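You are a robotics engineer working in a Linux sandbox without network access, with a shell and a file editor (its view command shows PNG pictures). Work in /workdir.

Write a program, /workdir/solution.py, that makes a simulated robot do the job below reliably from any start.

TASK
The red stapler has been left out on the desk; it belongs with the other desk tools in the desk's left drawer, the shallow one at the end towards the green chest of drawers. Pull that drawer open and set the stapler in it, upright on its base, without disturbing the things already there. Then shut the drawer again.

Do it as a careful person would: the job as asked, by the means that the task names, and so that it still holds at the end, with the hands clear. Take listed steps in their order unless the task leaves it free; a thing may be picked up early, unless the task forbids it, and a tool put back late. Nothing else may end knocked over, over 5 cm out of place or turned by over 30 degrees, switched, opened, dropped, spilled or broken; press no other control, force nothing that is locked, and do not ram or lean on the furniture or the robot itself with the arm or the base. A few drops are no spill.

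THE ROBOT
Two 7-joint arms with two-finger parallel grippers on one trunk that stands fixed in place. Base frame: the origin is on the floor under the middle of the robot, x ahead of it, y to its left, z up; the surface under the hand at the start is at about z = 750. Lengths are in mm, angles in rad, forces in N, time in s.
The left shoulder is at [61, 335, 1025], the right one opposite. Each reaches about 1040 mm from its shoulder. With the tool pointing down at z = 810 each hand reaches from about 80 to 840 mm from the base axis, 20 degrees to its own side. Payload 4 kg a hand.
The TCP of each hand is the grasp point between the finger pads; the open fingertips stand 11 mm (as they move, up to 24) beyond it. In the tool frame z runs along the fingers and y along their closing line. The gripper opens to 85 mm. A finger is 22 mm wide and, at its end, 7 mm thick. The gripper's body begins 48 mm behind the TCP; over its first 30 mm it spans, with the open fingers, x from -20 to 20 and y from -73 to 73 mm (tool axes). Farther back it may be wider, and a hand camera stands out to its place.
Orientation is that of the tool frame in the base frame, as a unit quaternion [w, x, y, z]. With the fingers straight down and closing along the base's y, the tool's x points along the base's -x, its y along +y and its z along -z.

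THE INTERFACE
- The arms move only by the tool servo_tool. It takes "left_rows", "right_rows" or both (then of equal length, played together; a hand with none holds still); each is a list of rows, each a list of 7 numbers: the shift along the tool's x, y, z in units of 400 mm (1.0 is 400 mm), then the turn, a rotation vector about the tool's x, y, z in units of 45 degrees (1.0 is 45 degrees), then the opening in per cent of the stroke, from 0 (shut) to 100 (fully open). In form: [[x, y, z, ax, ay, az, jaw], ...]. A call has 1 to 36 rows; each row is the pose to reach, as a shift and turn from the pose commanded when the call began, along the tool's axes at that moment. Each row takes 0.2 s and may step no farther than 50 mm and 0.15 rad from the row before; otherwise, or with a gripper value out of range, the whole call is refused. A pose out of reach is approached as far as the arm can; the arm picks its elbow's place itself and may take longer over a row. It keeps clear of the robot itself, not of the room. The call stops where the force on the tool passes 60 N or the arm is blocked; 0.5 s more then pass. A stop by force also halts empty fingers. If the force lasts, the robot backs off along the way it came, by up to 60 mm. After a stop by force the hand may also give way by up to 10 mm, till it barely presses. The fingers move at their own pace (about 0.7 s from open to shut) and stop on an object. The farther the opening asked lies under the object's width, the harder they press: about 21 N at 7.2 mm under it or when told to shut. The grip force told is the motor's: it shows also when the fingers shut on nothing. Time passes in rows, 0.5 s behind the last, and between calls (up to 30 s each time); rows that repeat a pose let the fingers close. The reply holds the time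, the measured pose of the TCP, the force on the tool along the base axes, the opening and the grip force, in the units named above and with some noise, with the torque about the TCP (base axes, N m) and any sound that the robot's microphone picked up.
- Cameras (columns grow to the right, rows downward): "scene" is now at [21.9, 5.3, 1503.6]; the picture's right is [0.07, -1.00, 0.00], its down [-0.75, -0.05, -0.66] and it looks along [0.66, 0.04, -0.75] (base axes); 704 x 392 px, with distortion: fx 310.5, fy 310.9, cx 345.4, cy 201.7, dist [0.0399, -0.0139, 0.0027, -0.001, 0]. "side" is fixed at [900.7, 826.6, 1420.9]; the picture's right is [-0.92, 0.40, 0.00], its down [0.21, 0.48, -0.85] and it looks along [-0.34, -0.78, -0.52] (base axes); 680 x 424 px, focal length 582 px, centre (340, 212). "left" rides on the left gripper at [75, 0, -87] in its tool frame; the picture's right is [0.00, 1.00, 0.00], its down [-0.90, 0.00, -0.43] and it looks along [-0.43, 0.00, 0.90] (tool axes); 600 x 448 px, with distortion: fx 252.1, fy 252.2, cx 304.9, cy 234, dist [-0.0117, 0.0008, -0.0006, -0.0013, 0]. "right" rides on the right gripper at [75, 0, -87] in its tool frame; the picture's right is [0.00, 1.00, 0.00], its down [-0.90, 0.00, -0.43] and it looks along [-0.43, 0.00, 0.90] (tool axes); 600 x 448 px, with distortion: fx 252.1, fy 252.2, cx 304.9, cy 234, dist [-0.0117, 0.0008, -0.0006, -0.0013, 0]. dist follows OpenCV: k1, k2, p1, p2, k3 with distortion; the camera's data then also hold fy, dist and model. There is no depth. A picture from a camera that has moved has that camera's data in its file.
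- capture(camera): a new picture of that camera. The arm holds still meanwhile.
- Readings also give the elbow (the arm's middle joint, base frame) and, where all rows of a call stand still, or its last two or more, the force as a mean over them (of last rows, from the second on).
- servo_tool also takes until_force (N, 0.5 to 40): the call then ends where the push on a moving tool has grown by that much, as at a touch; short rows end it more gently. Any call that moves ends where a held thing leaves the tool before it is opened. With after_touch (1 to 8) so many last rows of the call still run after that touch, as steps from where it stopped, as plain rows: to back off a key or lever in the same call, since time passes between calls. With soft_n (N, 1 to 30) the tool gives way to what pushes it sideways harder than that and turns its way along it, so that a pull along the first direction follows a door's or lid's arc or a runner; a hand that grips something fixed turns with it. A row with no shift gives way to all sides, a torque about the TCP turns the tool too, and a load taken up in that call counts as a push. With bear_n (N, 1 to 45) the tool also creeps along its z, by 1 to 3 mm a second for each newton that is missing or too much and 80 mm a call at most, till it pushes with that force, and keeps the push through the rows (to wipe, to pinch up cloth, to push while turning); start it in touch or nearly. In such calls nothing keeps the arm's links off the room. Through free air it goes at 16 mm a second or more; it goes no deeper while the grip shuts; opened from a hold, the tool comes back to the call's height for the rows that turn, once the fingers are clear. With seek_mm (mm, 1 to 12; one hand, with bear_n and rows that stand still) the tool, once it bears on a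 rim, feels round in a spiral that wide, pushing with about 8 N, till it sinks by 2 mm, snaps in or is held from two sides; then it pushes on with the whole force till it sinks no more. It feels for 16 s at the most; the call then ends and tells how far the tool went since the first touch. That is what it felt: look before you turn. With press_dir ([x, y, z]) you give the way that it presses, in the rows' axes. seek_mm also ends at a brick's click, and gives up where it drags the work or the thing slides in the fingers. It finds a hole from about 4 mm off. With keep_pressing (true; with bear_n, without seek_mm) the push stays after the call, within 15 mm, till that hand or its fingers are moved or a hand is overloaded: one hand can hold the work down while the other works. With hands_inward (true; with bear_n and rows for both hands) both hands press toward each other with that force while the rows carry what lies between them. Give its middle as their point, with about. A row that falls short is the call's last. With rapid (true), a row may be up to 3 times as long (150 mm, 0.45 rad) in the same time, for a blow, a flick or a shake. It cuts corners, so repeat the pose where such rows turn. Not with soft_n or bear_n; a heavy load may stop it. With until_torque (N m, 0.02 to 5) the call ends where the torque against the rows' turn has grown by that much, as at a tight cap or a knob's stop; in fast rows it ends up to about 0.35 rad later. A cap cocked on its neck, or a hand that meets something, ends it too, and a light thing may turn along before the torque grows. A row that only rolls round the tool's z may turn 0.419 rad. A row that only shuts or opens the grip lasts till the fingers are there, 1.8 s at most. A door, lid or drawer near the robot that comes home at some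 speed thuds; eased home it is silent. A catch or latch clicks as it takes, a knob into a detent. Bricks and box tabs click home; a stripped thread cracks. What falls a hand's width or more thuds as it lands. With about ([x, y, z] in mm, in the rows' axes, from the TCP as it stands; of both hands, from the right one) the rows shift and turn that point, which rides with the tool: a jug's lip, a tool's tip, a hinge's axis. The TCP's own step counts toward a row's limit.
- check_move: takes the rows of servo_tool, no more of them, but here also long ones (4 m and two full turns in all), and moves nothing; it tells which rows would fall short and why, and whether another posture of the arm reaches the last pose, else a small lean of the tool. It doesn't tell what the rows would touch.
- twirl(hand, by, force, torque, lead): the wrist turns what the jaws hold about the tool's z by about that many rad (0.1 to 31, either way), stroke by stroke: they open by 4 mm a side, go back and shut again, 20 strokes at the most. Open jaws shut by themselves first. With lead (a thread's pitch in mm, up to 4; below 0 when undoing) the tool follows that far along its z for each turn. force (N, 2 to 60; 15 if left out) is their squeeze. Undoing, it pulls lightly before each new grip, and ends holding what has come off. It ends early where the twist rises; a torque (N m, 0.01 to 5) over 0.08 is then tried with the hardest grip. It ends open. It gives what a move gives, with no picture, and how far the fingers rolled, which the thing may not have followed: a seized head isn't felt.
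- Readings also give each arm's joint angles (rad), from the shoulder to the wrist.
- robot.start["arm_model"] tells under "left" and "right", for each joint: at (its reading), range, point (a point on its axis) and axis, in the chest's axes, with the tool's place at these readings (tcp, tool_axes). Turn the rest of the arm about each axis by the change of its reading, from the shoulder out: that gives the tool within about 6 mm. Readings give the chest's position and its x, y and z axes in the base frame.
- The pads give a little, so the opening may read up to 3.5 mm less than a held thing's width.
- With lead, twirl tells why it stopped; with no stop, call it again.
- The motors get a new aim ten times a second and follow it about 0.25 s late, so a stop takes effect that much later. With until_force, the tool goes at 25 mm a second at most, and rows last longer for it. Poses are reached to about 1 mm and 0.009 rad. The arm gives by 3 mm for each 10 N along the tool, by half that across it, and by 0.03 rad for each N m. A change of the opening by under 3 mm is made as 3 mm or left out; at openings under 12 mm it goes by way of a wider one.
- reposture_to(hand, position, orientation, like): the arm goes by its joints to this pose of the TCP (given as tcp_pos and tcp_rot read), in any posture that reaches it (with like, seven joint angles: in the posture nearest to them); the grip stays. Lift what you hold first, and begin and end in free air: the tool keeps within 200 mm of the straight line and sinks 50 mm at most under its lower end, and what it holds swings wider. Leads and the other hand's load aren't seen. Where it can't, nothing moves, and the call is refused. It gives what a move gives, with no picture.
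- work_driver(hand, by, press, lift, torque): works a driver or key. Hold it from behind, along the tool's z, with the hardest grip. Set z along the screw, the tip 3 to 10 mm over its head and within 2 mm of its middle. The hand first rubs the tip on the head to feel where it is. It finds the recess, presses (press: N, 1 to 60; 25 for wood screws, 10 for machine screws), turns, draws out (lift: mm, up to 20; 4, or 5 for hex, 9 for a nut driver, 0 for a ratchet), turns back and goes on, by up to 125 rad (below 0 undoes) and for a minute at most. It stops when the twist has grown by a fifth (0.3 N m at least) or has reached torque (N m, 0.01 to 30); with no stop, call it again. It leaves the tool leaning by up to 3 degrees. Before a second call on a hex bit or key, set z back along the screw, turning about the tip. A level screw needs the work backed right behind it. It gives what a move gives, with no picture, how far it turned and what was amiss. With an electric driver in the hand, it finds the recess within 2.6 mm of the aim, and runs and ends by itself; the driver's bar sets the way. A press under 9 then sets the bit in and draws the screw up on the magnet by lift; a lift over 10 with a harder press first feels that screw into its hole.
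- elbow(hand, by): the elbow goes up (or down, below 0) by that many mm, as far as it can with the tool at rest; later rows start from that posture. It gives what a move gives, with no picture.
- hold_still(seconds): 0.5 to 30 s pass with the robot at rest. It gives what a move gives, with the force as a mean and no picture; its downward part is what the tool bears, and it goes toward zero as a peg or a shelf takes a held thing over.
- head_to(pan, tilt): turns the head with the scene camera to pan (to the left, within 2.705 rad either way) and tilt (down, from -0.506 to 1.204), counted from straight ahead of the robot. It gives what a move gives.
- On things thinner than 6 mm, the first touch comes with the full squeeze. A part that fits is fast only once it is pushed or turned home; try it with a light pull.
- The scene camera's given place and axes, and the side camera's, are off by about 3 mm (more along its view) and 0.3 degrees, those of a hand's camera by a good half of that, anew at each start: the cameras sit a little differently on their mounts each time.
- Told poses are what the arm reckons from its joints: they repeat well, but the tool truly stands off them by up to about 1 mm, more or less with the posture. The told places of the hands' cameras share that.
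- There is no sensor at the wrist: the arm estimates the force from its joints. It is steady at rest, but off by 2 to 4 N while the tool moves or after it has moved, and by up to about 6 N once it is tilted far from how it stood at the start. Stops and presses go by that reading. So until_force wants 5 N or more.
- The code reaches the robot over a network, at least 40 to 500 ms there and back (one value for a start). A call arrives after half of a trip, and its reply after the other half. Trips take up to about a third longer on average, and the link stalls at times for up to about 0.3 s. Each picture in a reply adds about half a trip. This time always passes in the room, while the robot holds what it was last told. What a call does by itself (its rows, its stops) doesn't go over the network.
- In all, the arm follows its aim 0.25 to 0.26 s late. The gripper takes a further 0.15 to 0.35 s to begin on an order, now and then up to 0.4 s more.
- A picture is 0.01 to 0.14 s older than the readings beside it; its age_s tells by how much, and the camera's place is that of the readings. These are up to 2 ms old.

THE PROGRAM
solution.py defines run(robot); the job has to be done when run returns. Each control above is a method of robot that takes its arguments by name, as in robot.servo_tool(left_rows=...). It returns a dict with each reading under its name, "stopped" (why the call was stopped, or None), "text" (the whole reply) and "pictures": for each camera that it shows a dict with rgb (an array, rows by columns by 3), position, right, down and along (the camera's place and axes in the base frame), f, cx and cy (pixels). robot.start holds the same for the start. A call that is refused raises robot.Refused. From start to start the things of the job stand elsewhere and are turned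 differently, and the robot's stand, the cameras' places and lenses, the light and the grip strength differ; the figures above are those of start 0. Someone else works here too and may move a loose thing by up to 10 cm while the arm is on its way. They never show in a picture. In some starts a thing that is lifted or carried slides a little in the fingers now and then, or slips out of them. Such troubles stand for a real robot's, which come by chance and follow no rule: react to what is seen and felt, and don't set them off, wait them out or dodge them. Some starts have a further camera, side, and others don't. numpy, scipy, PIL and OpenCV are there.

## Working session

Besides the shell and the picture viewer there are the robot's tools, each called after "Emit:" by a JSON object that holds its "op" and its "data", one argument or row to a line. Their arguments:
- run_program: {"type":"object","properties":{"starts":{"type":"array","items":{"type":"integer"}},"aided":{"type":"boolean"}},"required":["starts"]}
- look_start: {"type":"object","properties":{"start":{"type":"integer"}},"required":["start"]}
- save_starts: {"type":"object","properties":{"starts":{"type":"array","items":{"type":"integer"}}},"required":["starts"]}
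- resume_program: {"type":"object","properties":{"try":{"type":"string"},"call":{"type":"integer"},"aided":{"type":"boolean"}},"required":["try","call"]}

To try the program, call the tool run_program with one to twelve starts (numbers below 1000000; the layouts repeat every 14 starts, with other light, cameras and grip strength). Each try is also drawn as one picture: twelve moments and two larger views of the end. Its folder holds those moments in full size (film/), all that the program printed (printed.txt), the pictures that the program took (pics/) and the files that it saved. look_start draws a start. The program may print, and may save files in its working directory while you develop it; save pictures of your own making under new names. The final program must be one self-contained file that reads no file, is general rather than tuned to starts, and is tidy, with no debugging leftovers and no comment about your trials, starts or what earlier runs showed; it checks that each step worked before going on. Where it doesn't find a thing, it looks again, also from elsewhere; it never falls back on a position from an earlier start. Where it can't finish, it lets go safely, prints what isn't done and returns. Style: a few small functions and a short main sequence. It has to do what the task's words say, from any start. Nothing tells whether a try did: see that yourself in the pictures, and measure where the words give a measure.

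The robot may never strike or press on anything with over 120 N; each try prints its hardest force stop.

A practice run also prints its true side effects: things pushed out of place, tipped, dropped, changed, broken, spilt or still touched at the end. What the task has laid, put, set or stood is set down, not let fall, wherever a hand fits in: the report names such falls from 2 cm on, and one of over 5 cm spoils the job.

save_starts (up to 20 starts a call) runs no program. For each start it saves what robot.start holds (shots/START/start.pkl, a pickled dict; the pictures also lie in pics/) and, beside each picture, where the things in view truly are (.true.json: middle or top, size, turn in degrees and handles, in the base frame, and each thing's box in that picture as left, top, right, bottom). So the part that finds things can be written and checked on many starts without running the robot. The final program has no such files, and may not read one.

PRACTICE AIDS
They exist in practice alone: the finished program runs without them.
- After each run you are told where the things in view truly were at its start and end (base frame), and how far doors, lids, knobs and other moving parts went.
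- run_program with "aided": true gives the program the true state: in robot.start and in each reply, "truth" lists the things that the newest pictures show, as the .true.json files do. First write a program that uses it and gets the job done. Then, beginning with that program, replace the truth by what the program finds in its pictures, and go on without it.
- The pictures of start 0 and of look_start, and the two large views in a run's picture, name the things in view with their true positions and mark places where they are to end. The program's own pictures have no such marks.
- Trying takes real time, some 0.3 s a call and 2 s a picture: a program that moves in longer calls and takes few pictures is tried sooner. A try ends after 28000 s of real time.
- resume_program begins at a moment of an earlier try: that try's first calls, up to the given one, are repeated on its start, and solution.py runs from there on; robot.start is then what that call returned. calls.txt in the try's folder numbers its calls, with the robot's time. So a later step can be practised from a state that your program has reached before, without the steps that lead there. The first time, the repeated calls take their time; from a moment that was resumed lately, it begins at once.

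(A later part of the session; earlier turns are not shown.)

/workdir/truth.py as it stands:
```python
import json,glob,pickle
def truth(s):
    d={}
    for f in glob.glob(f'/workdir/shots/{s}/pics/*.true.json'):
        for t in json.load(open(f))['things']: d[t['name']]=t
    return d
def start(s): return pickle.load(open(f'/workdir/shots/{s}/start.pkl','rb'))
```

View /workdir/pics/all_scene.png

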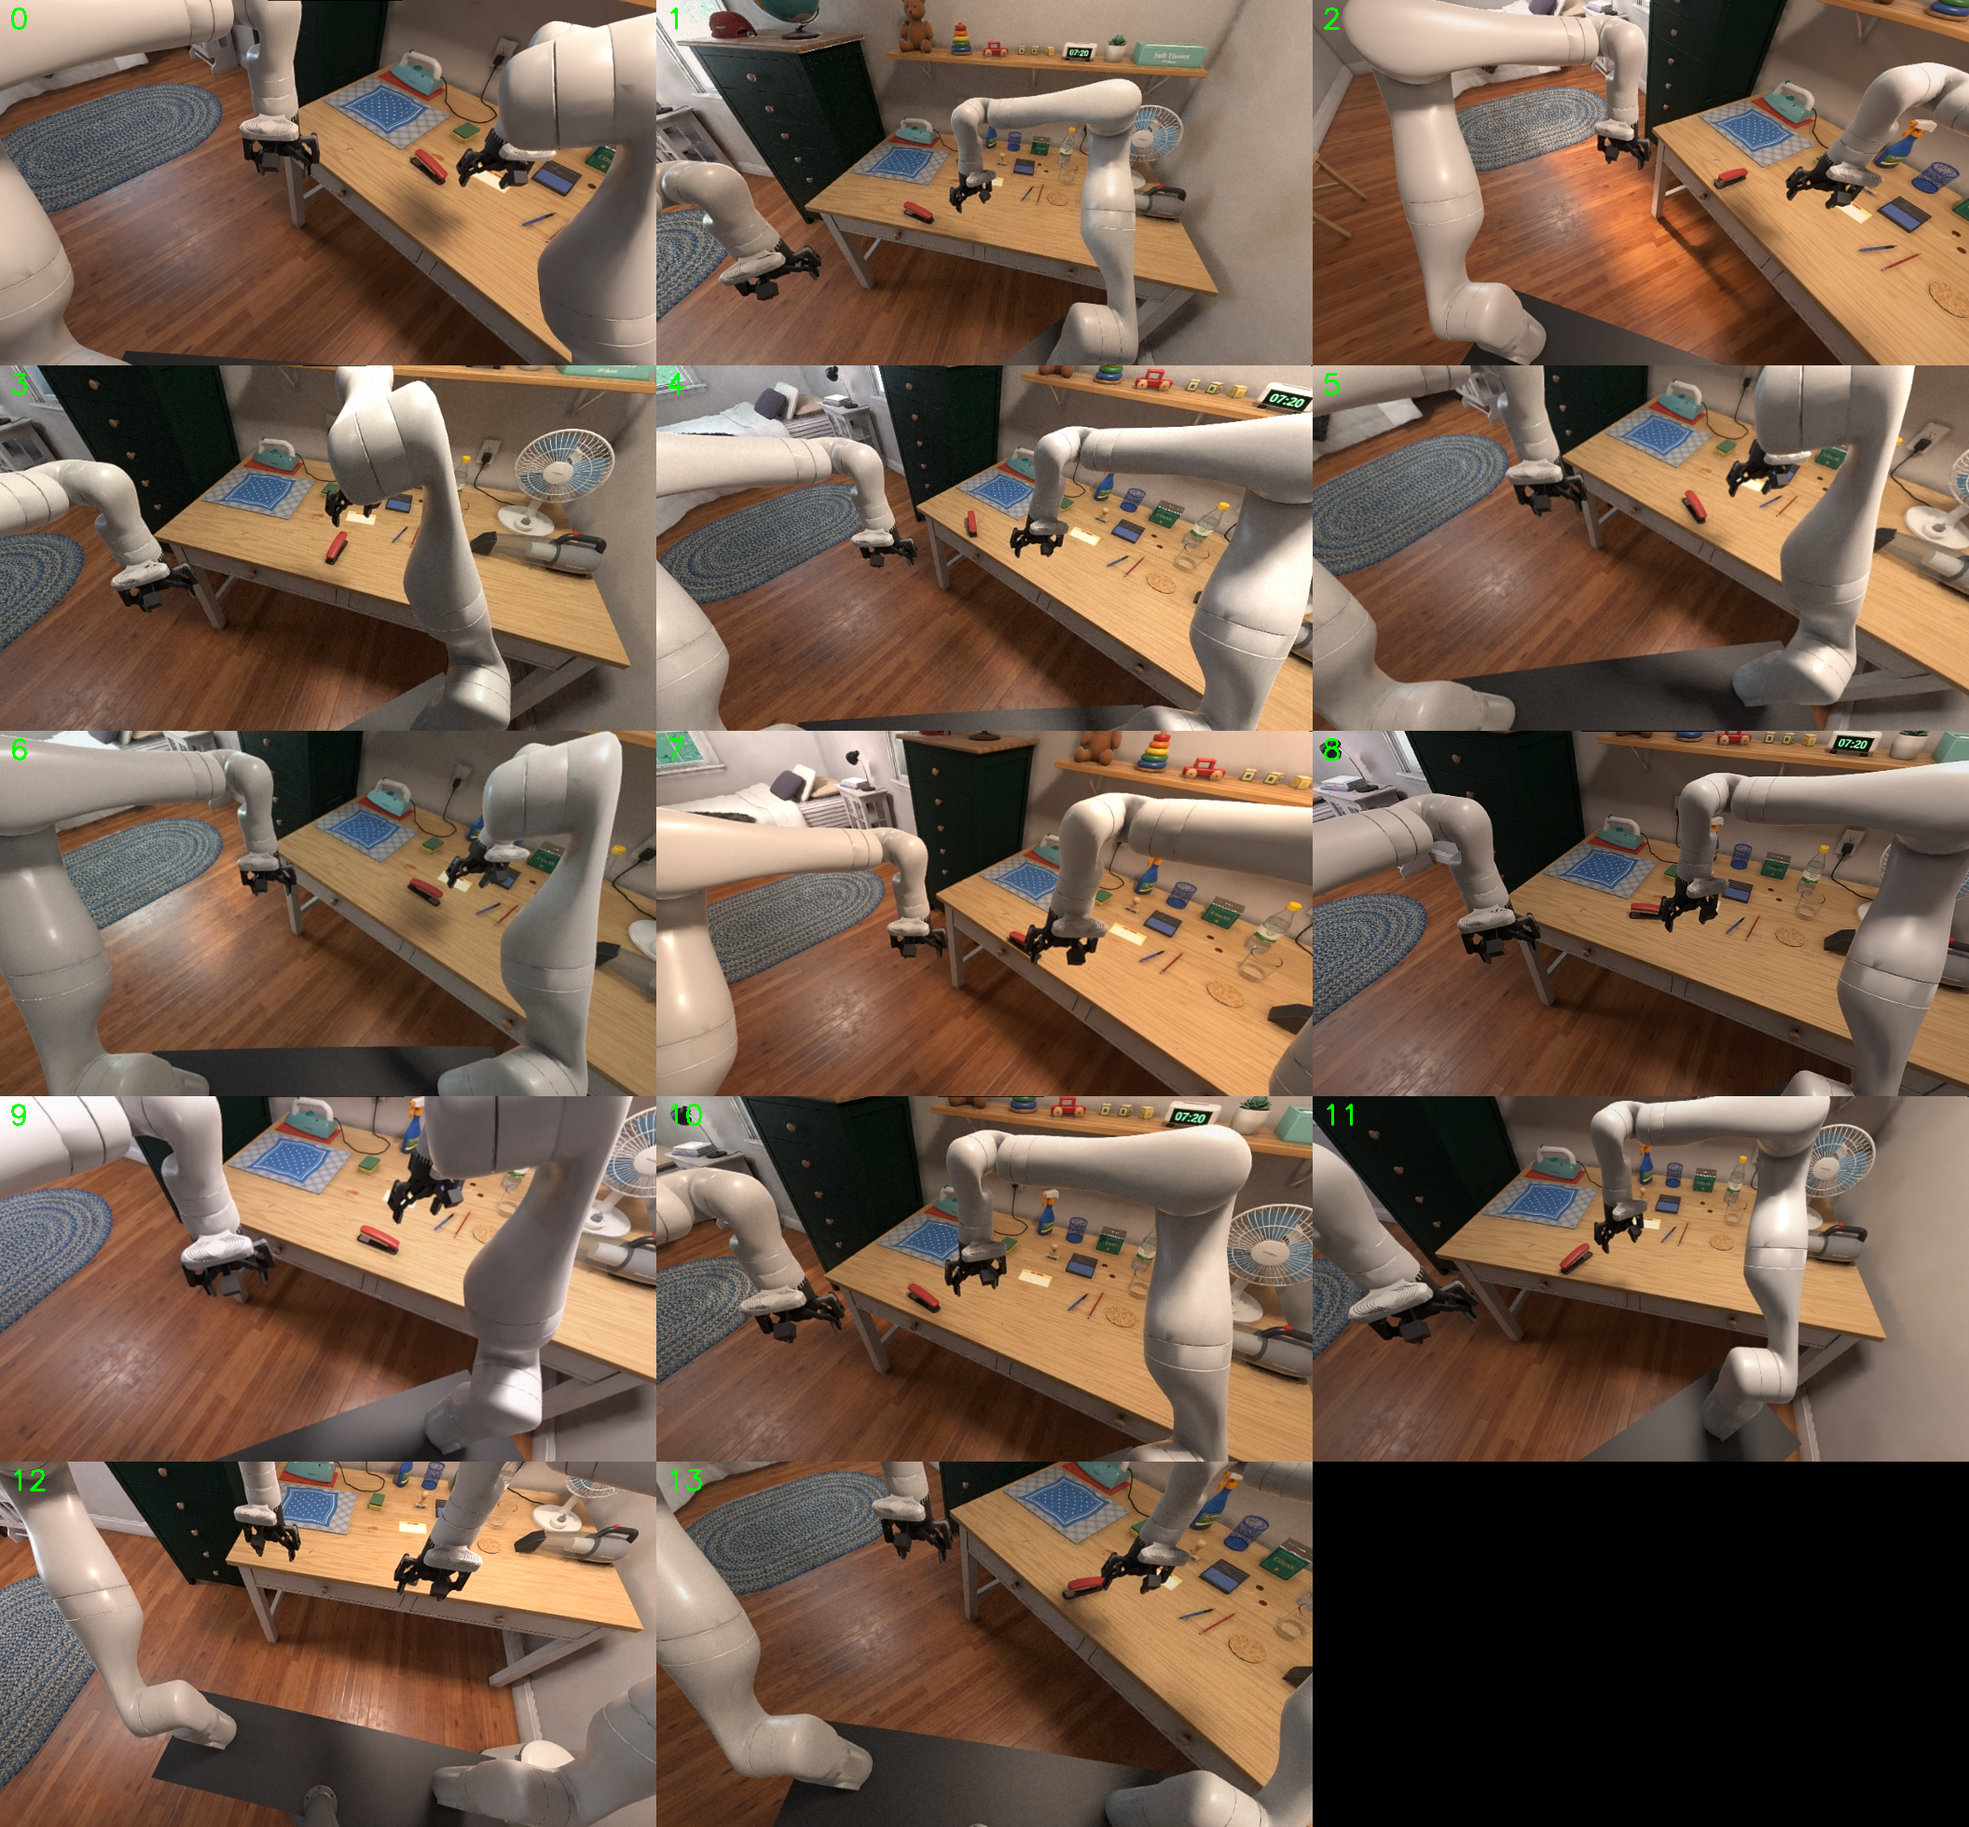

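```bash
cd /workdir; python3 -c "
from truth import *
import numpy as np
for s in range(20):
    d=truth(s); st=start(s)
    dr=d.get('desk left drawer'); sp=d.get('stapler')
    print(s,list(st['pictures']),st['left_tcp_pos'],st['right_tcp_pos'],st['head pan, tilt'], st['chest position'])
    print('   ',st['left_joint angles'],st['right_joint angles'])
    if dr:
      a=np.array(dr['axis']);h=np.array(dr['handles'][0]); l=np.array([a[1],-a[0],0])
      print('   dr',dr['centre'],dr['handles'],dr['axis'],dr['now'],dr['shut_open'], round(np.degrees(np.arctan2(-a[1],-a[0]))))
    if sp and dr:
      c=np.array(sp['centre'])-h
      print('   st',sp['centre'],sp['size'],sp['yaw'],'in',round(-c@a),'left',round(c@l), 'relyaw',round((sp['yaw']-np.degrees(np.arctan2(-a[1],-a[0])))%360))
    print('   ',list(d))
"
```

```text
0 ['scene', 'right', 'left', 'side'] [446.4, 110.5, 1068.2] [520.4, -350.1, 985.7] [0.068, 0.852] [0.1, -0.1, 1024.8]
    [0.213, 0.358, -0.445, 1.384, 0.154, 1.433, 2.487] [0.641, 0.592, 1.133, 1.562, -0.546, 1.337, -2.587]
   dr [893.0, -175.0, 633.0] [[738.0, -20.0, 655.0]] [-0.71, 0.71, 0.0] 0.0 [0.0, 380.0] -45
   st [788.0, -326.0, 766.0] [150.0, 38.0, 32.0] -144.0 in 253 left -182 relyaw 261
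    ['desk left drawer', 'stapler', 'stapler arm', 'pen', 'index card', 'pencil']
1 ['scene', 'right', 'left', 'side'] [513.4, 180.0, 964.0] [534.6, -326.9, 964.7] [-0.539, 0.688] [0.1, -0.1, 1024.8]
    [-0.154, 0.59, -0.777, 1.499, 0.428, 1.227, 2.457] [-0.632, 0.749, -1.171, 1.501, 0.695, 1.354, 2.55]
   dr [964.0, -246.0, 633.0] [[809.0, -91.0, 655.0]] [-0.71, 0.71, 0.0] 0.0 [0.0, 380.0] -45
   st [784.0, -199.0, 766.0] [150.0, 38.0, 32.0] -148.0 in 59 left -94 relyaw 257
    ['desk left drawer', 'stapler', 'stapler arm']
2 ['scene', 'right', 'left', 'side'] [503.0, 205.4, 1027.7] [552.2, -297.8, 991.4] [0.305, 0.843] [-0.1, 0.1, 1024.9]
    [-0.267, 0.52, -0.887, 1.422, 0.405, 1.388, 2.515] [-0.525, 0.738, -1.141, 1.381, 0.667, 1.435, 2.543]
   dr [928.0, -210.0, 633.0] [[773.0, -55.0, 655.0]] [-0.71, 0.71, 0.0] 0.0 [0.0, 380.0] -45
   st [806.0, -147.0, 766.0] [150.0, 38.0, 32.0] -48.0 in 89 left -42 relyaw 357
    ['desk left drawer', 'stapler', 'stapler arm', 'pen', 'index card']
3 ['scene', 'right', 'left', 'side'] [528.2, 126.2, 967.0] [513.6, -354.1, 1063.7] [-0.447, 0.782] [-0.2, -0.0, 1024.8]
    [0.084, 0.609, -0.567, 1.37, 0.332, 1.257, 2.471] [0.653, 0.517, 1.187, 1.403, -0.476, 1.531, -2.639]
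   dr [964.0, -246.0, 633.0] [[809.0, -91.0, 655.0]] [-0.71, 0.71, 0.0] 0.0 [0.0, 380.0] -45
   st [693.0, -416.0, 766.0] [150.0, 38.0, 32.0] 128.0 in 148 left -313 relyaw 173
    ['desk left drawer', 'stapler', 'stapler arm']
4 ['scene', 'right', 'left', 'side'] [494.9, 225.3, 983.1] [509.9, -188.2, 992.7] [-0.044, 0.815] [0.1, 0.1, 1024.9]
    [-0.283, 0.503, -0.792, 1.569, 0.372, 1.227, 2.566] [-0.197, 0.562, -0.827, 1.463, 0.419, 1.3, 2.478]
   dr [964.0, -175.0, 633.0] [[809.0, -20.0, 655.0]] [-0.71, 0.71, 0.0] 0.0 [0.0, 380.0] -45
   st [922.0, -8.0, 766.0] [150.0, 38.0, 32.0] -176.0 in 72 left 89 relyaw 229
    ['desk left drawer', 'stapler']
5 ['scene', 'right', 'left', 'side'] [442.2, 124.0, 1062.6] [498.8, -379.9, 1025.0] [-0.108, 0.979] [-0.0, 0.0, 1024.8]
    [0.054, 0.37, -0.642, 1.428, 0.22, 1.419, 2.445] [0.637, 0.525, 1.208, 1.543, -0.494, 1.414, -2.538]
   dr [964.0, -246.0, 633.0] [[809.0, -91.0, 655.0]] [-0.71, 0.71, 0.0] 0.0 [0.0, 380.0] -45
   st [693.0, -328.0, 766.0] [150.0, 38.0, 32.0] -165.0 in 86 left -251 relyaw 240
    ['desk left drawer', 'stapler', 'stapler arm', 'pen']
6 ['scene', 'right', 'left', 'side'] [524.1, 144.0, 985.3] [547.5, -429.4, 983.6] [-0.014, 0.913] [-0.0, -0.0, 1024.9]
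    [0.0, 0.588, -0.654, 1.374, 0.358, 1.299, 2.471] [0.36, 0.63, 0.988, 1.429, -0.527, 1.361, -2.494]
   dr [928.0, -210.0, 633.0] [[773.0, -55.0, 655.0]] [-0.71, 0.71, 0.0] 0.0 [0.0, 380.0] -45
   st [724.0, -423.0, 766.0] [150.0, 38.0, 32.0] 38.0 in 226 left -296 relyaw 83
    ['desk left drawer', 'stapler', 'stapler arm', 'pen', 'pencil', 'index card', 'coaster']
7 ['scene', 'right', 'left', 'side'] [520.4, 158.0, 966.3] [426.4, -172.1, 1058.5] [0.012, 0.709] [-0.1, -0.0, 1024.7]
    [-0.031, 0.581, -0.642, 1.447, 0.356, 1.229, 2.489] [-0.253, 0.34, -0.911, 1.546, 0.272, 1.388, 2.463]
   dr [964.0, -246.0, 633.0] [[809.0, -91.0, 655.0]] [-0.71, 0.71, 0.0] 0.0 [0.0, 380.0] -45
   st [748.0, -175.0, 766.0] [150.0, 38.0, 32.0] 44.0 in 16 left -103 relyaw 89
    ['desk left drawer', 'stapler', 'stapler arm']
8 ['scene', 'right', 'left', 'side'] [533.9, 99.4, 1019.7] [494.7, -323.2, 1020.4] [-0.332, 0.726] [-0.1, 0.1, 1024.7]
    [0.183, 0.597, -0.503, 1.19, 0.276, 1.421, 2.491] [-0.693, 0.574, -1.168, 1.522, 0.532, 1.396, 2.632]
   dr [964.0, -246.0, 633.0] [[809.0, -91.0, 655.0]] [-0.71, 0.71, 0.0] 0.0 [0.0, 380.0] -45
   st [837.0, -358.0, 766.0] [150.0, 38.0, 32.0] -112.0 in 209 left -170 relyaw 293
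    ['desk left drawer', 'stapler', 'stapler arm']
9 ['scene', 'right', 'left', 'side'] [375.1, 29.6, 1054.9] [443.6, -381.1, 1056.6] [-0.316, 0.939] [-0.0, 0.1, 1024.8]
    [0.696, 0.311, -0.087, 1.459, 0.026, 1.374, 2.356] [0.833, 0.403, 1.393, 1.637, -0.401, 1.442, -2.541]
   dr [964.0, -246.0, 633.0] [[809.0, -91.0, 655.0]] [-0.71, 0.71, 0.0] 0.0 [0.0, 380.0] -45
   st [638.0, -423.0, 766.0] [150.0, 38.0, 32.0] -138.0 in 114 left -357 relyaw 267
    ['desk left drawer', 'stapler', 'stapler arm']
10 ['scene', 'right', 'left', 'side'] [502.9, 205.4, 1024.8] [516.8, -167.4, 1043.1] [-0.295, 0.737] [-0.0, -0.1, 1024.8]
    [-0.302, 0.55, -0.962, 1.428, 0.45, 1.396, 2.475] [-0.089, 0.531, -0.742, 1.299, 0.351, 1.443, 2.515]
   dr [928.0, -140.0, 633.0] [[773.0, 15.0, 655.0]] [-0.71, 0.71, 0.0] 0.0 [0.0, 380.0] -45
   st [798.0, -44.0, 766.0] [150.0, 38.0, 32.0] -145.0 in 60 left -24 relyaw 260
    ['desk left drawer', 'stapler', 'stapler arm']
11 ['scene', 'right', 'left', 'side'] [442.3, 125.6, 1044.9] [540.0, -319.0, 982.8] [-0.552, 0.862] [-0.0, 0.1, 1024.8]
    [0.023, 0.384, -0.682, 1.477, 0.244, 1.367, 2.424] [-0.599, 0.733, -1.164, 1.445, 0.674, 1.403, 2.56]
   dr [964.0, -246.0, 633.0] [[809.0, -91.0, 655.0]] [-0.71, 0.71, 0.0] 0.0 [0.0, 380.0] -45
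   st [767.0, -240.0, 766.0] [150.0, 38.0, 32.0] 109.0 in 76 left -136 relyaw 154
    ['desk left drawer', 'stapler', 'stapler arm', 'pen']
12 ['scene', 'right', 'left', 'side'] [522.7, 258.5, 1015.1] [438.8, -137.3, 1046.5] [0.215, 1.084] [-0.2, 0.0, 1024.8]
    [-0.499, 0.689, -1.215, 1.419, 0.642, 1.466, 2.442] [-0.01, 0.363, -0.684, 1.499, 0.232, 1.361, 2.452]
   dr [955.0, 157.0, 633.0] [[736.0, 157.0, 655.0]] [-1.0, 0.0, 0.0] 0.0 [0.0, 380.0] 0
   st [830.0, -215.0, 766.0] [150.0, 38.0, 32.0] -11.0 in 94 left -372 relyaw 349
    ['desk left drawer', 'stapler']
13 ['scene', 'right', 'left', 'side'] [500.6, 211.3, 1044.5] [554.0, -292.3, 958.6] [0.14, 1.042] [0.1, 0.1, 1024.8]
    [-0.202, 0.456, -0.733, 1.398, 0.304, 1.403, 2.613] [-0.511, 0.78, -1.127, 1.435, 0.707, 1.368, 2.501]
   dr [964.0, -175.0, 633.0] [[809.0, -20.0, 655.0]] [-0.71, 0.71, 0.0] 0.0 [0.0, 380.0] -45
   st [723.0, -259.0, 766.0] [150.0, 38.0, 32.0] -64.0 in 109 left -231 relyaw 341
    ['desk left drawer', 'stapler', 'stapler arm', 'pen', 'index card', 'pencil']
14 ['scene', 'right', 'left', 'side'] [510.9, 185.9, 1006.4] [492.5, -229.2, 1020.6] [-0.515, 0.869] [0.1, 0.1, 1024.7]
    [-0.206, 0.565, -0.866, 1.424, 0.433, 1.349, 2.464] [-0.354, 0.496, -0.913, 1.494, 0.396, 1.347, 2.553]
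   dr [893.0, -175.0, 633.0] [[738.0, -20.0, 655.0]] [-0.71, 0.71, 0.0] 0.0 [0.0, 380.0] -45
   st [788.0, -326.0, 766.0] [150.0, 38.0, 32.0] -144.0 in 253 left -182 relyaw 261
    ['desk left drawer', 'stapler', 'stapler arm']
15 ['scene', 'right', 'left', 'side'] [519.7, 157.7, 1033.9] [465.2, -282.0, 1026.2] [-0.382, 1.021] [0.1, 0.0, 1024.8]
    [-0.056, 0.545, -0.719, 1.297, 0.353, 1.426, 2.501] [-0.719, 0.686, -1.484, 1.593, 0.684, 1.496, 2.344]
   dr [964.0, -246.0, 633.0] [[809.0, -91.0, 655.0]] [-0.71, 0.71, 0.0] 0.0 [0.0, 380.0] -45
   st [784.0, -199.0, 766.0] [150.0, 38.0, 32.0] -148.0 in 59 left -94 relyaw 257
    ['desk left drawer', 'stapler', 'stapler arm']
16 ['scene', 'right', 'left', 'side'] [433.4, 152.7, 1060.8] [541.1, -316.7, 998.4] [-0.353, 0.824] [-0.1, 0.1, 1024.8]
    [-0.094, 0.339, -0.752, 1.496, 0.232, 1.398, 2.473] [-0.63, 0.817, -1.354, 1.408, 0.796, 1.525, 2.466]
   dr [928.0, -210.0, 633.0] [[773.0, -55.0, 655.0]] [-0.71, 0.71, 0.0] 0.0 [0.0, 380.0] -45
   st [806.0, -147.0, 766.0] [150.0, 38.0, 32.0] -48.0 in 89 left -42 relyaw 357
    ['desk left drawer', 'stapler', 'stapler arm', 'pen', 'pencil', 'index card']
17 ['scene', 'right', 'left', 'side'] [455.9, 60.1, 1006.6] [572.3, -375.7, 974.2] [-0.291, 0.857] [0.2, 0.0, 1024.8]
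    [0.353, 0.469, -0.384, 1.414, 0.178, 1.293, 2.395] [0.496, 0.731, 1.121, 1.386, -0.653, 1.421, -2.529]
   dr [964.0, -246.0, 633.0] [[809.0, -91.0, 655.0]] [-0.71, 0.71, 0.0] 0.0 [0.0, 380.0] -45
   st [693.0, -416.0, 766.0] [150.0, 38.0, 32.0] 128.0 in 148 left -313 relyaw 173
    ['desk left drawer', 'stapler', 'stapler arm', 'pen', 'index card', 'pencil']
18 ['scene', 'right', 'left', 'side'] [565.9, 269.7, 967.2] [513.4, -177.4, 1005.2] [0.037, 1.011] [0.0, 0.1, 1024.9]
    [-0.328, 0.67, -0.808, 1.372, 0.485, 1.3, 2.642] [-0.154, 0.559, -0.801, 1.41, 0.4, 1.34, 2.482]
   dr [964.0, -175.0, 633.0] [[809.0, -20.0, 655.0]] [-0.71, 0.71, 0.0] 0.0 [0.0, 380.0] -45
   st [922.0, -8.0, 766.0] [150.0, 38.0, 32.0] -176.0 in 72 left 89 relyaw 229
    ['desk left drawer', 'stapler']
19 ['scene', 'right', 'left', 'side'] [447.6, 106.2, 1032.8] [464.2, -283.2, 1066.7] [0.063, 1.033] [0.0, 0.2, 1024.7]
    [0.164, 0.398, -0.531, 1.463, 0.202, 1.337, 2.435] [-0.709, 0.557, -1.374, 1.496, 0.546, 1.529, 2.485]
   dr [964.0, -246.0, 633.0] [[809.0, -91.0, 655.0]] [-0.71, 0.71, 0.0] 0.0 [0.0, 380.0] -45
   st [693.0, -328.0, 766.0] [150.0, 38.0, 32.0] -165.0 in 86 left -251 relyaw 240
    ['desk left drawer', 'stapler', 'stapler arm']
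```

View /workdir/pics/all_right.png

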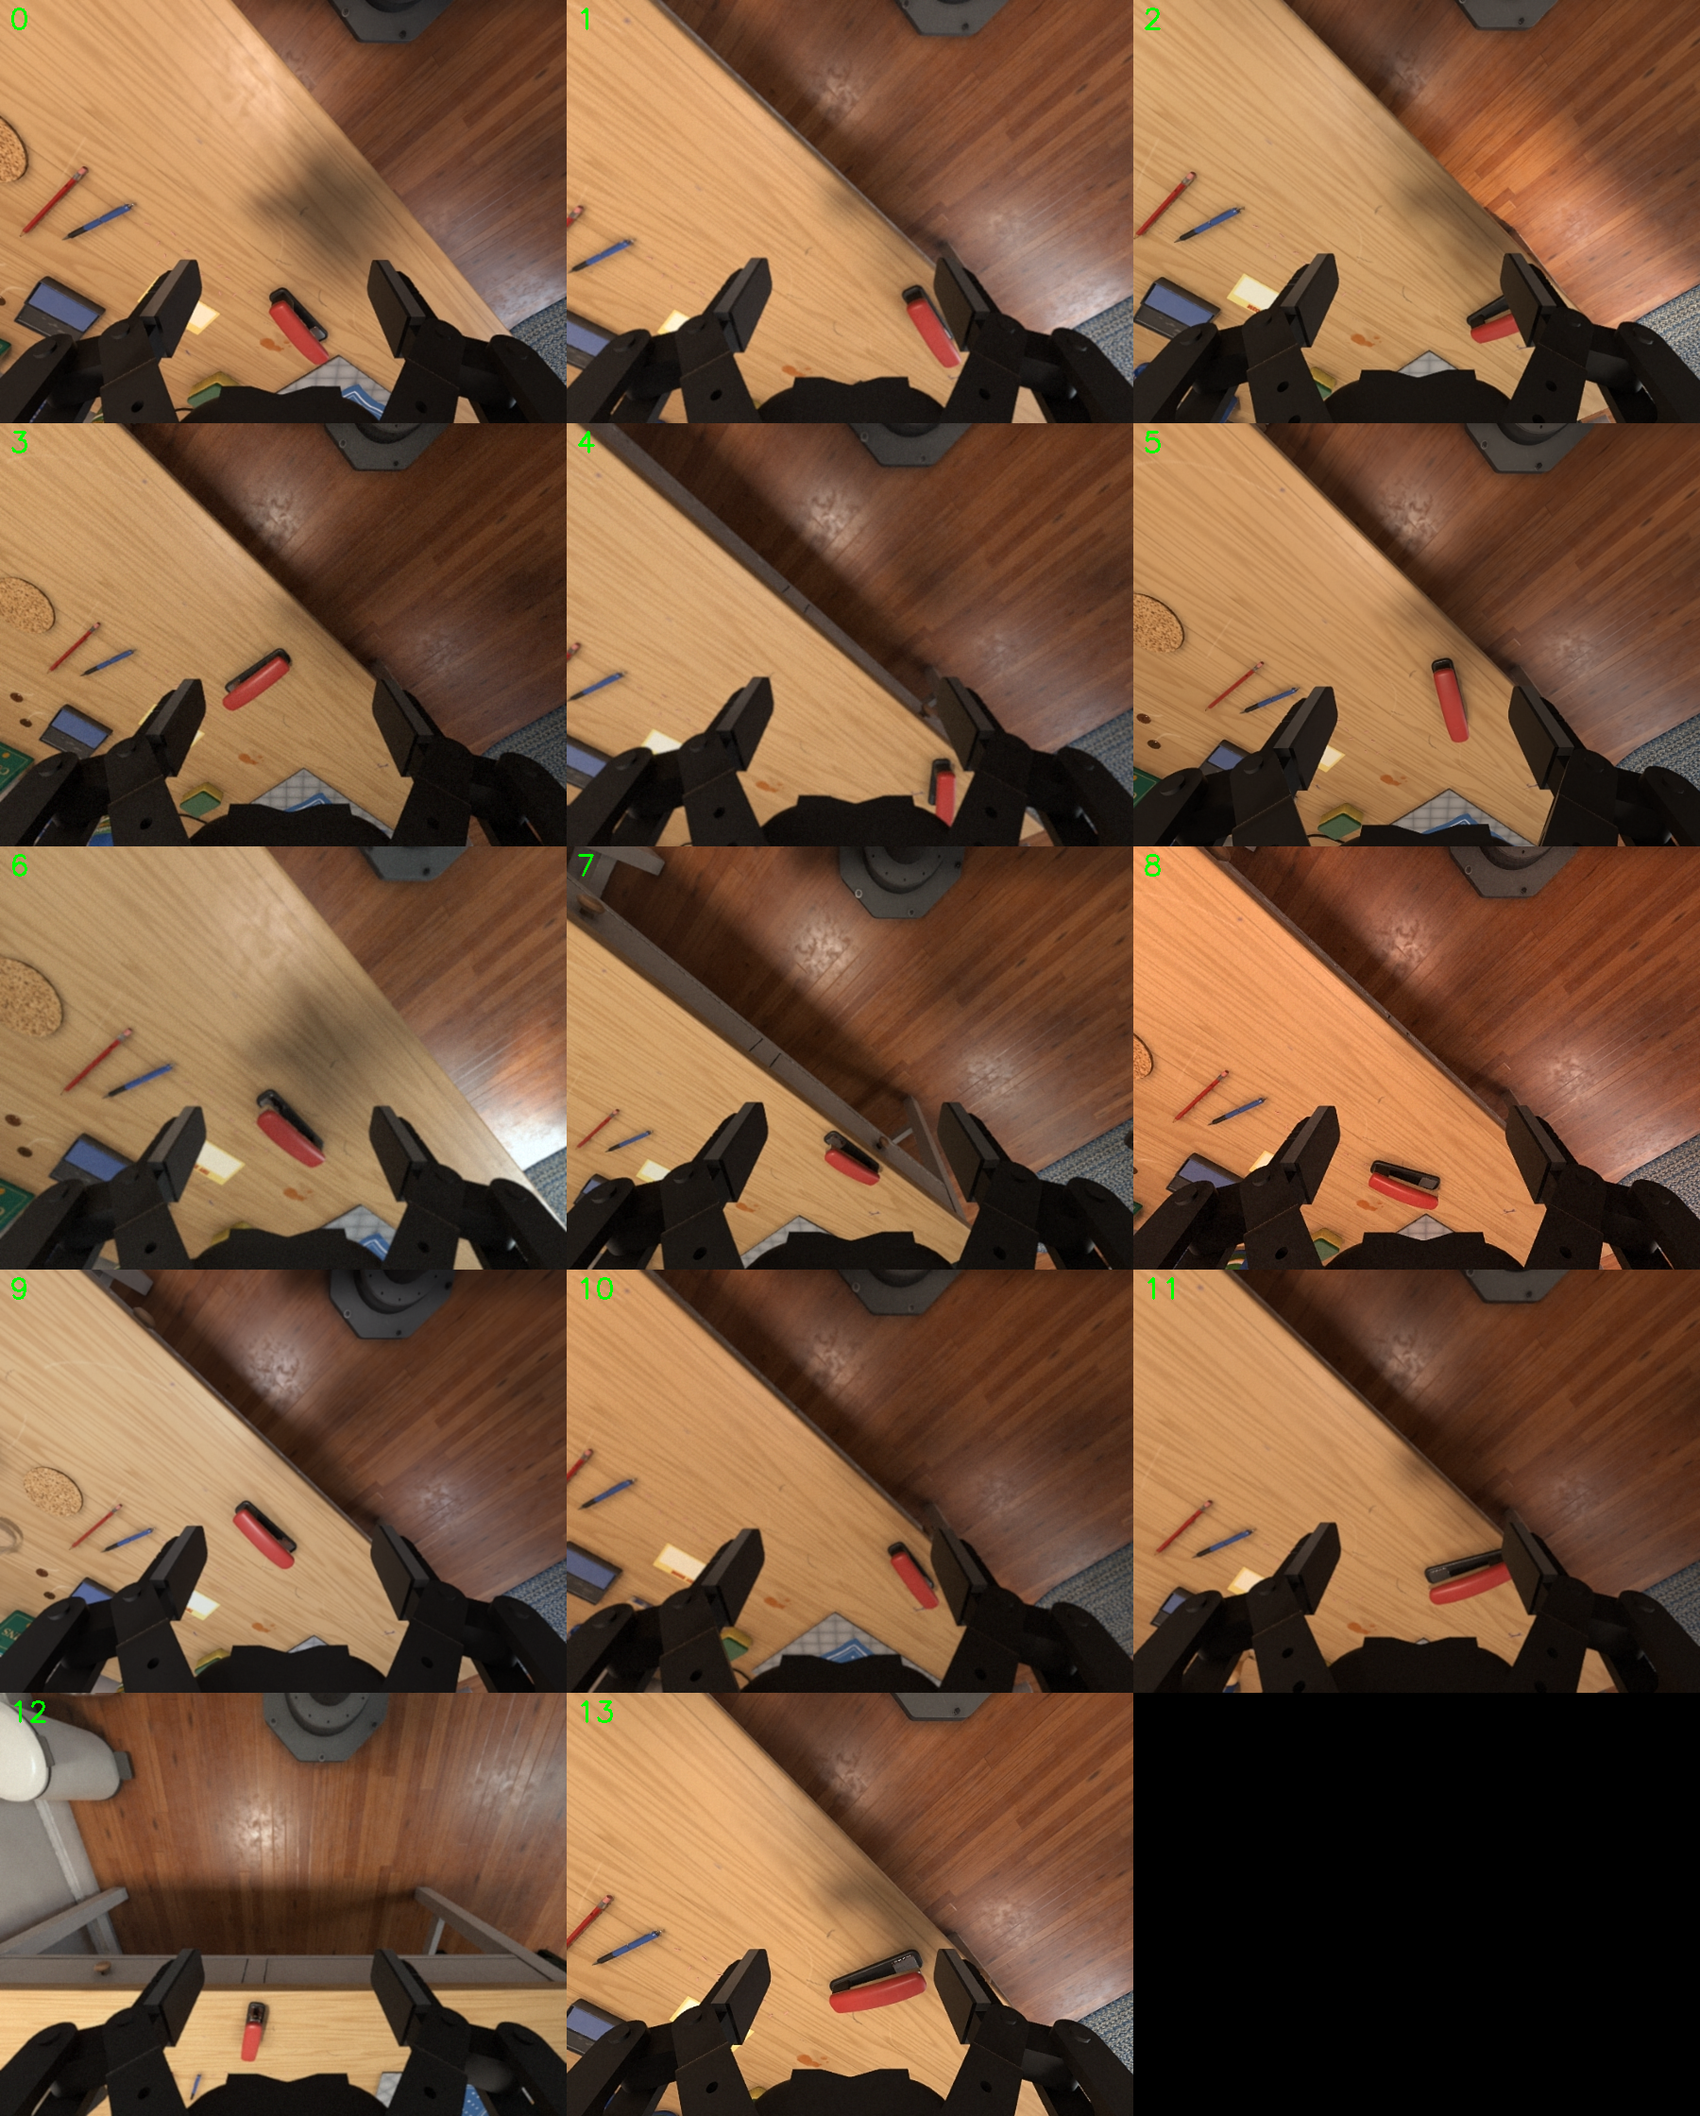

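```bash
cd /workdir; mkdir -p dev; cat > dev/lib0.py <<'E'
import numpy as np, cv2, pickle
from scipy.spatial.transform import Rotation as Rot
UP=np.array([0,0,1.])
class Bot:
    def __init__(s,robot):
        s.r=robot; s.last=robot.start; s.jaw={'left':100,'right':100}; s.n=0; s.truth={}
        s.take(robot.start)
    def take(s,rep):
        s.last=rep
        for t in rep.get('truth',[]) or []: s.truth[t['name']]=t
        return rep
    def pose(s,h):
        w,x,y,z=s.last[h+'_tcp_rot']
        return np.array(s.last[h+'_tcp_pos'],float),Rot.from_quat([x,y,z,w]).as_matrix()
    def rows(s,h,p,R,step=40,jaw=None):
        p0,R0=s.pose(h)
        d=R0.T@(p-p0); rv=Rot.from_matrix(R0.T@R).as_rotvec()
        n=int(max(1,np.ceil(np.linalg.norm(d)/step),np.ceil(np.linalg.norm(rv)/.13)))
        return [[*(d*k/n/400),*(rv*k/n/(np.pi/4)),s.jaw[h]] for k in range(1,n+1)]
    def move(s,h,p,R=None,step=40,jaw=None,**kw):
        if jaw is not None: s.jaw[h]=jaw
        if R is None: R=s.pose(h)[1]
        while True:
            rows=s.rows(h,np.array(p,float),R,step)
            rep=s.take(s.r.servo_tool(**{h+'_rows':[list(map(float,r)) for r in rows[:36]]},**kw))
            if len(rows)<=36 or rep['stopped']: break
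        pp,RR=s.pose(h)
        print('move',h,np.round(p),'err',np.round(pp-p,1),round(Rot.from_matrix(RR.T@R).magnitude(),3),'stop',rep['stopped'],'F',rep[h+'_force'],'w',rep[h+'_grip_width'],'q',rep[h+'_joint angles'],'t',rep['t'],list(rep.get('pictures',{})))
        return rep
    def grip(s,h,jaw):
        s.jaw[h]=jaw
        rep=s.take(s.r.servo_tool(**{h+'_rows':[[0,0,0,0,0,0,jaw]]*3}))
        print('grip',h,rep[h+'_grip_width'],rep[h+'_gripper_force'],rep[h+'_force'],rep['stopped'])
        return rep
    def cap(s,c,tag=''):
        rep=s.take(s.r.capture(camera=c))
        p=rep['pictures'][c]
        pickle.dump(dict(pic=p,truth=s.truth,rep={k:v for k,v in rep.items() if k!='pictures'}),open(f'cap_{s.n:02d}_{c}_{tag}.pkl','wb')); s.n+=1
        return p
def frame(z,y):
    z=np.array(z,float);z/=np.linalg.norm(z); y=np.array(y,float); y=y-z*(y@z); y/=np.linalg.norm(y)
    return np.c_[np.cross(y,z),y,z]
E
cat > dev/ex1.py <<'E'
def run(robot):
    b=Bot(robot)
    d=b.truth['desk left drawer']; k=np.array(d['handles'][0]); out=np.array(d['axis']); out/=np.linalg.norm(out); left=np.cross(out,UP)
    print(k,out,left)
    def pitched(a): a=np.radians(a); return frame(-out*np.cos(a)-UP*np.sin(a),left)
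    b.move('left',k+out*200+UP*200,pitched(60)); print(b.last['text']); b.cap('left','far')
    b.move('left',k+out*150+UP*50,pitched(25)); b.cap('left','mid')
    b.move('left',k+out*70+UP*20,pitched(15)); b.cap('left','near');b.cap('side')
    b.move('left',k,pitched(15),step=15,until_force=10); b.cap('left','at')
    b.grip('left',0); b.cap('left','grip');b.cap('side')
    for i in range(1,4):
        b.move('left',k+out*110*i,pitched(15),step=15)
    print(b.last['text'])
    b.cap('side'); b.cap('scene')
    b.move('right',k+out*150+UP*300,frame(-UP,left)); b.cap('right','drawer')
    b.move('right',k+out*60+UP*230,frame(-UP,left)); b.cap('right','drawer')
    b.move('right',k+out*60+UP*330+left*-300,frame(-UP,left)); b.cap('scene','drawer')
    for t in b.truth.values(): print(t)
E
cat dev/lib0.py dev/ex1.py > solution.py
```

```text
(no output)
```

Emit:
{"op": "run_program", "data": {
  "starts": [0],
  "aided": true
}}

```text
start 0: the program crashed; ended at 3 s after 2 calls; force stops 0; side effects: none; picture: runs/002_start0/film.png
truly, at the start (base frame, mm): desk left drawer middle [893.0, -175.0, 633.0], slid to 0.0 (shut 0.0, open 380.0); stapler middle [788.0, -326.0, 766.0], turned -144.0 degrees; stapler arm middle [787.0, -327.0, 791.0], turned to -0.0 degrees (shut 0.0, open 9.0); pen middle [598.0, -633.0, 755.0], turned -65.0 degrees; index card middle [771.0, -544.0, 750.0], its own corners [[785.0, -472.0, 750.0], [700.0, -566.0, 750.0], [756.0, -617.0, 750.0], [841.0, -523.0, 750.0]], 100% lying open; pencil middle [569.0, -689.0, 754.0], turned -53.0 degrees
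truly, at the end (base frame, mm): desk left drawer middle [893.0, -175.0, 633.0], slid to 0.0 (shut 0.0, open 380.0); stapler middle [788.0, -326.0, 766.0], turned -144.0 degrees; stapler arm middle [787.0, -327.0, 791.0], turned to -0.0 degrees (shut 0.0, open 9.0); pen middle [598.0, -633.0, 755.0], turned -65.0 degrees; index card middle [771.0, -544.0, 750.0], its own corners [[785.0, -472.0, 750.0], [700.0, -566.0, 750.0], [756.0, -617.0, 750.0], [841.0, -523.0, 750.0]], 100% lying open; pencil middle [569.0, -689.0, 754.0], turned -53.0 degrees
truly, parts that move: desk left drawer slides from 0 (shut) to 380 (open) mm: 0 at the start, 0 to 0 on the way, 0 at the end; stapler arm turns from 0 (shut) to 9 (open) degrees: -0 at the start, -0 to -0 on the way, -0 at the end
[738. -20. 655.] [-0.70710678  0.70710678  0.        ] [ 0.70710678  0.70710678 -0.        ]
move left [597. 121. 855.] err [-0.7  0.1  0.2] 0.003 stop None F [-0.2, -1.7, 1.2] w 85.3 q [-0.279, 0.775, -0.792, 1.836, 0.881, 0.33, 2.915] t 2.4 []
t: 2.4
left_tcp_pos: [595.9, 121.5, 855.2]
left_tcp_rot: [0.24, 0.37, 0.892, -0.098]
left_force: [-0.2, -1.7, 1.2]
left_wrist_torque: [0.22, -0.17, -0.01]
left_grip_width: 85.3
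left_gripper_force: 0.1
left_joint angles: [-0.279, 0.775, -0.792, 1.836, 0.881, 0.33, 2.915]
left_elbow: [338.0, 417.0, 1328.0]
right_tcp_pos: [520.4, -350.0, 985.8]
right_tcp_rot: [0.001, 0.0, 1.0, -0.001]
right_force: [0.0, 0.1, 1.2]
right_wrist_torque: [0.08, 0.19, -0.04]
right_grip_width: 85.3
right_gripper_force: 0.0
right_joint angles: [0.641, 0.592, 1.133, 1.562, -0.546, 1.337, -2.587]
right_elbow: [258.1, -194.1, 1371.1]
left joints allow a turn about the tool's z of: [0.349, -6.283]
chest position: [0.1, -0.1, 1024.8]
chest axes: [[1.0, 0.0, 0.0], [0.0, 1.0, 0.0], [0.0, 0.0, 1.0]]
head pan, tilt: [0.068, 0.852]
Traceback (most recent call last):
  File "solution.py", line 49, in run
    b.move('left',k+out*150+UP*50,pitched(25)); b.cap('left','mid')
    ~~~~~~^^^^^^^^^^^^^^^^^^^^^^^^^^^^^^^^^^^^
  File "solution.py", line 24, in move
    rows=s.rows(h,np.array(p,float),R,step)
  File "solution.py", line 16, in rows
    p0,R0=s.pose(h)
          ~~~~~~^^^
  File "solution.py", line 13, in pose
    w,x,y,z=s.last[h+'_tcp_rot']
            ~~~~~~^^^^^^^^^^^^^^
KeyError: 'left_tcp_rot'
```

```bash
cd /workdir; sed -i 's/        s.last=rep$/        s.last={**s.last,**rep}/' dev/lib0.py; cat dev/lib0.py dev/ex1.py > solution.py
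```

```text
(no output)
```

Emit:
{"op": "run_program", "data": {
  "starts": [0],
  "aided": true
}}

```text
start 0: the program ran to its end; ended at 22 s after 23 calls; force stops 0; side effects: desk left drawer is still touched; picture: runs/003_start0/film.png
truly, at the start (base frame, mm): desk left drawer middle [893.0, -175.0, 633.0], slid to 0.0 (shut 0.0, open 380.0); stapler middle [788.0, -326.0, 766.0], turned -144.0 degrees; stapler arm middle [787.0, -327.0, 791.0], turned to -0.0 degrees (shut 0.0, open 9.0); pen middle [598.0, -633.0, 755.0], turned -65.0 degrees; index card middle [771.0, -544.0, 750.0], its own corners [[785.0, -472.0, 750.0], [700.0, -566.0, 750.0], [756.0, -617.0, 750.0], [841.0, -523.0, 750.0]], 100% lying open; pencil middle [569.0, -689.0, 754.0], turned -53.0 degrees
truly, at the end (base frame, mm): desk left drawer middle [695.0, 22.0, 633.0], slid to 279.1 (shut 0.0, open 380.0); stapler middle [788.0, -326.0, 766.0], turned -144.0 degrees; desk left drawer top [739.0, -22.0, 607.0], turned -135.0 degrees; marker pen middle [579.0, 60.0, 615.0], turned -37.0 degrees; eraser middle [675.0, 140.0, 613.0], turned -115.0 degrees; marker pen cap middle [550.0, 21.0, 615.0], turned -37.0 degrees; highlighter middle [615.0, 10.0, 615.0], turned -50.0 degrees; highlighter cap middle [578.0, -21.0, 615.0], turned -50.0 degrees; crayon middle [739.0, 63.0, 611.0], turned -65.0 degrees; crayon middle [731.0, -1.0, 611.0], turned -50.0 degrees; crayon middle [710.0, -51.0, 611.0], turned -35.0 degrees; notebook cover middle [838.0, 190.0, 619.0], turned to -0.0 degrees (shut 0.0, open 175.0); notebook middle [838.0, 190.0, 612.0], turned -132.0 degrees; stapler arm middle [787.0, -327.0, 791.0], turned to -0.0 degrees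 (shut 0.0, open 9.0); hole punch middle [654.0, -220.0, 626.0], turned -135.0 degrees
truly, parts that move: desk left drawer slides from 0 (shut) to 380 (open) mm: 0 at the start, 0 to 279.1 on the way, 279.1 at the end; stapler arm turns from 0 (shut) to 9 (open) degrees: -0 at the start, -0 to -0 on the way, -0 at the end; notebook cover turns from 0 (shut) to 175 (open) degrees: -0 at the start, -0 to -0 on the way, -0 at the end
 t 21.4 []
move right [ 483. -190.  985.] err [ 74.1  39.  -13.1] 0.346 stop None F [1.6, 0.8, 0.1] w 85.3 q [0.941, 1.278, 2.014, 1.347, -1.363, 2.046, -3.058] t 22.2 []
{'name': 'desk left drawer', 'top': [739.0, -22.0, 607.0], 'size': [649.0, 444.0], 'yaw': -135.0}
{'name': 'stapler', 'centre': [788.0, -326.0, 766.0], 'size': [150.0, 38.0, 32.0], 'yaw': -144.0, 'tilt': 0, 'foot_top_z': [750.0, 782.0]}
{'name': 'stapler arm', 'centre': [787.0, -327.0, 791.0], 'handles': [[821.0, -302.0, 806.0]], 'moves': 'turns', 'axis': [-0.59, 0.8, 0.0], 'pivot': [741.0, -361.0, 774.0], 'now': -0.0, 'shut_open': [0.0, 9.0]}
{'name': 'pen', 'centre': [598.0, -633.0, 755.0], 'size': [142.0, 12.0, 10.0], 'yaw': -65.0, 'tilt': 0, 'foot_top_z': [750.0, 760.0]}
{'name': 'index card', 'centre': [771.0, -544.0, 750.0], 'corners': [[756.0, -617.0, 750.0], [841.0, -523.0, 750.0], [785.0, -472.0, 750.0], [700.0, -566.0, 750.0]], 'top_z': 750.0, 'own_corners': [[785.0, -472.0, 750.0], [700.0, -566.0, 750.0], [756.0, -617.0, 750.0], [841.0, -523.0, 750.0]], 'lies_open': 1.0}
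{'name': 'pencil', 'centre': [569.0, -689.0, 754.0], 'size': [172.0, 8.0, 8.0], 'yaw': -53.0, 'tilt': 0, 'foot_top_z': [750.0, 758.0]}
{'name': 'marker pen', 'centre': [579.0, 60.0, 615.0], 'size': [17.0, 17.0, 119.0], 'yaw': -37.0, 'tilt': 90, 'foot_top_z': [607.0, 624.0]}
{'name': 'eraser', 'centre': [675.0, 140.0, 613.0], 'size': [62.0, 22.0, 12.0], 'yaw': -115.0, 'tilt': 0, 'foot_top_z': [607.0, 619.0]}
{'name': 'marker pen cap', 'centre': [550.0, 21.0, 615.0], 'size': [17.0, 17.0, 41.0], 'yaw': -37.0, 'tilt': 90, 'foot_top_z': [607.0, 624.0]}
{'name': 'highlighter', 'centre': [615.0, 10.0, 615.0], 'size': [17.0, 17.0, 119.0], 'yaw': -50.0, 'tilt': 90, 'foot_top_z': [607.0, 624.0]}
{'name': 'highlighter cap', 'centre': [578.0, -21.0, 615.0], 'size': [17.0, 17.0, 41.0], 'yaw': -50.0, 'tilt': 90, 'foot_top_z': [607.0, 624.0]}
{'name': 'crayon', 'centre': [710.0, -51.0, 611.0], 'size': [92.0, 8.0, 8.0], 'yaw': -35.0, 'tilt': 0, 'foot_top_z': [607.0, 615.0]}
{'name': 'notebook cover', 'centre': [838.0, 190.0, 619.0], 'moves': 'turns', 'axis': [-0.74, 0.67, 0.0], 'pivot': [887.0, 245.0, 619.0], 'now': -0.0, 'shut_open': [0.0, 175.0]}
{'name': 'hole punch', 'centre': [654.0, -220.0, 626.0], 'size': [115.0, 105.0, 38.0], 'yaw': -135.0, 'tilt': 0, 'foot_top_z': [607.0, 645.0]}
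{'name': 'notebook', 'centre': [838.0, 190.0, 612.0], 'size': [148.0, 210.0, 11.0], 'yaw': -132.0, 'tilt': 0, 'foot_top_z': [607.0, 618.0]}
```

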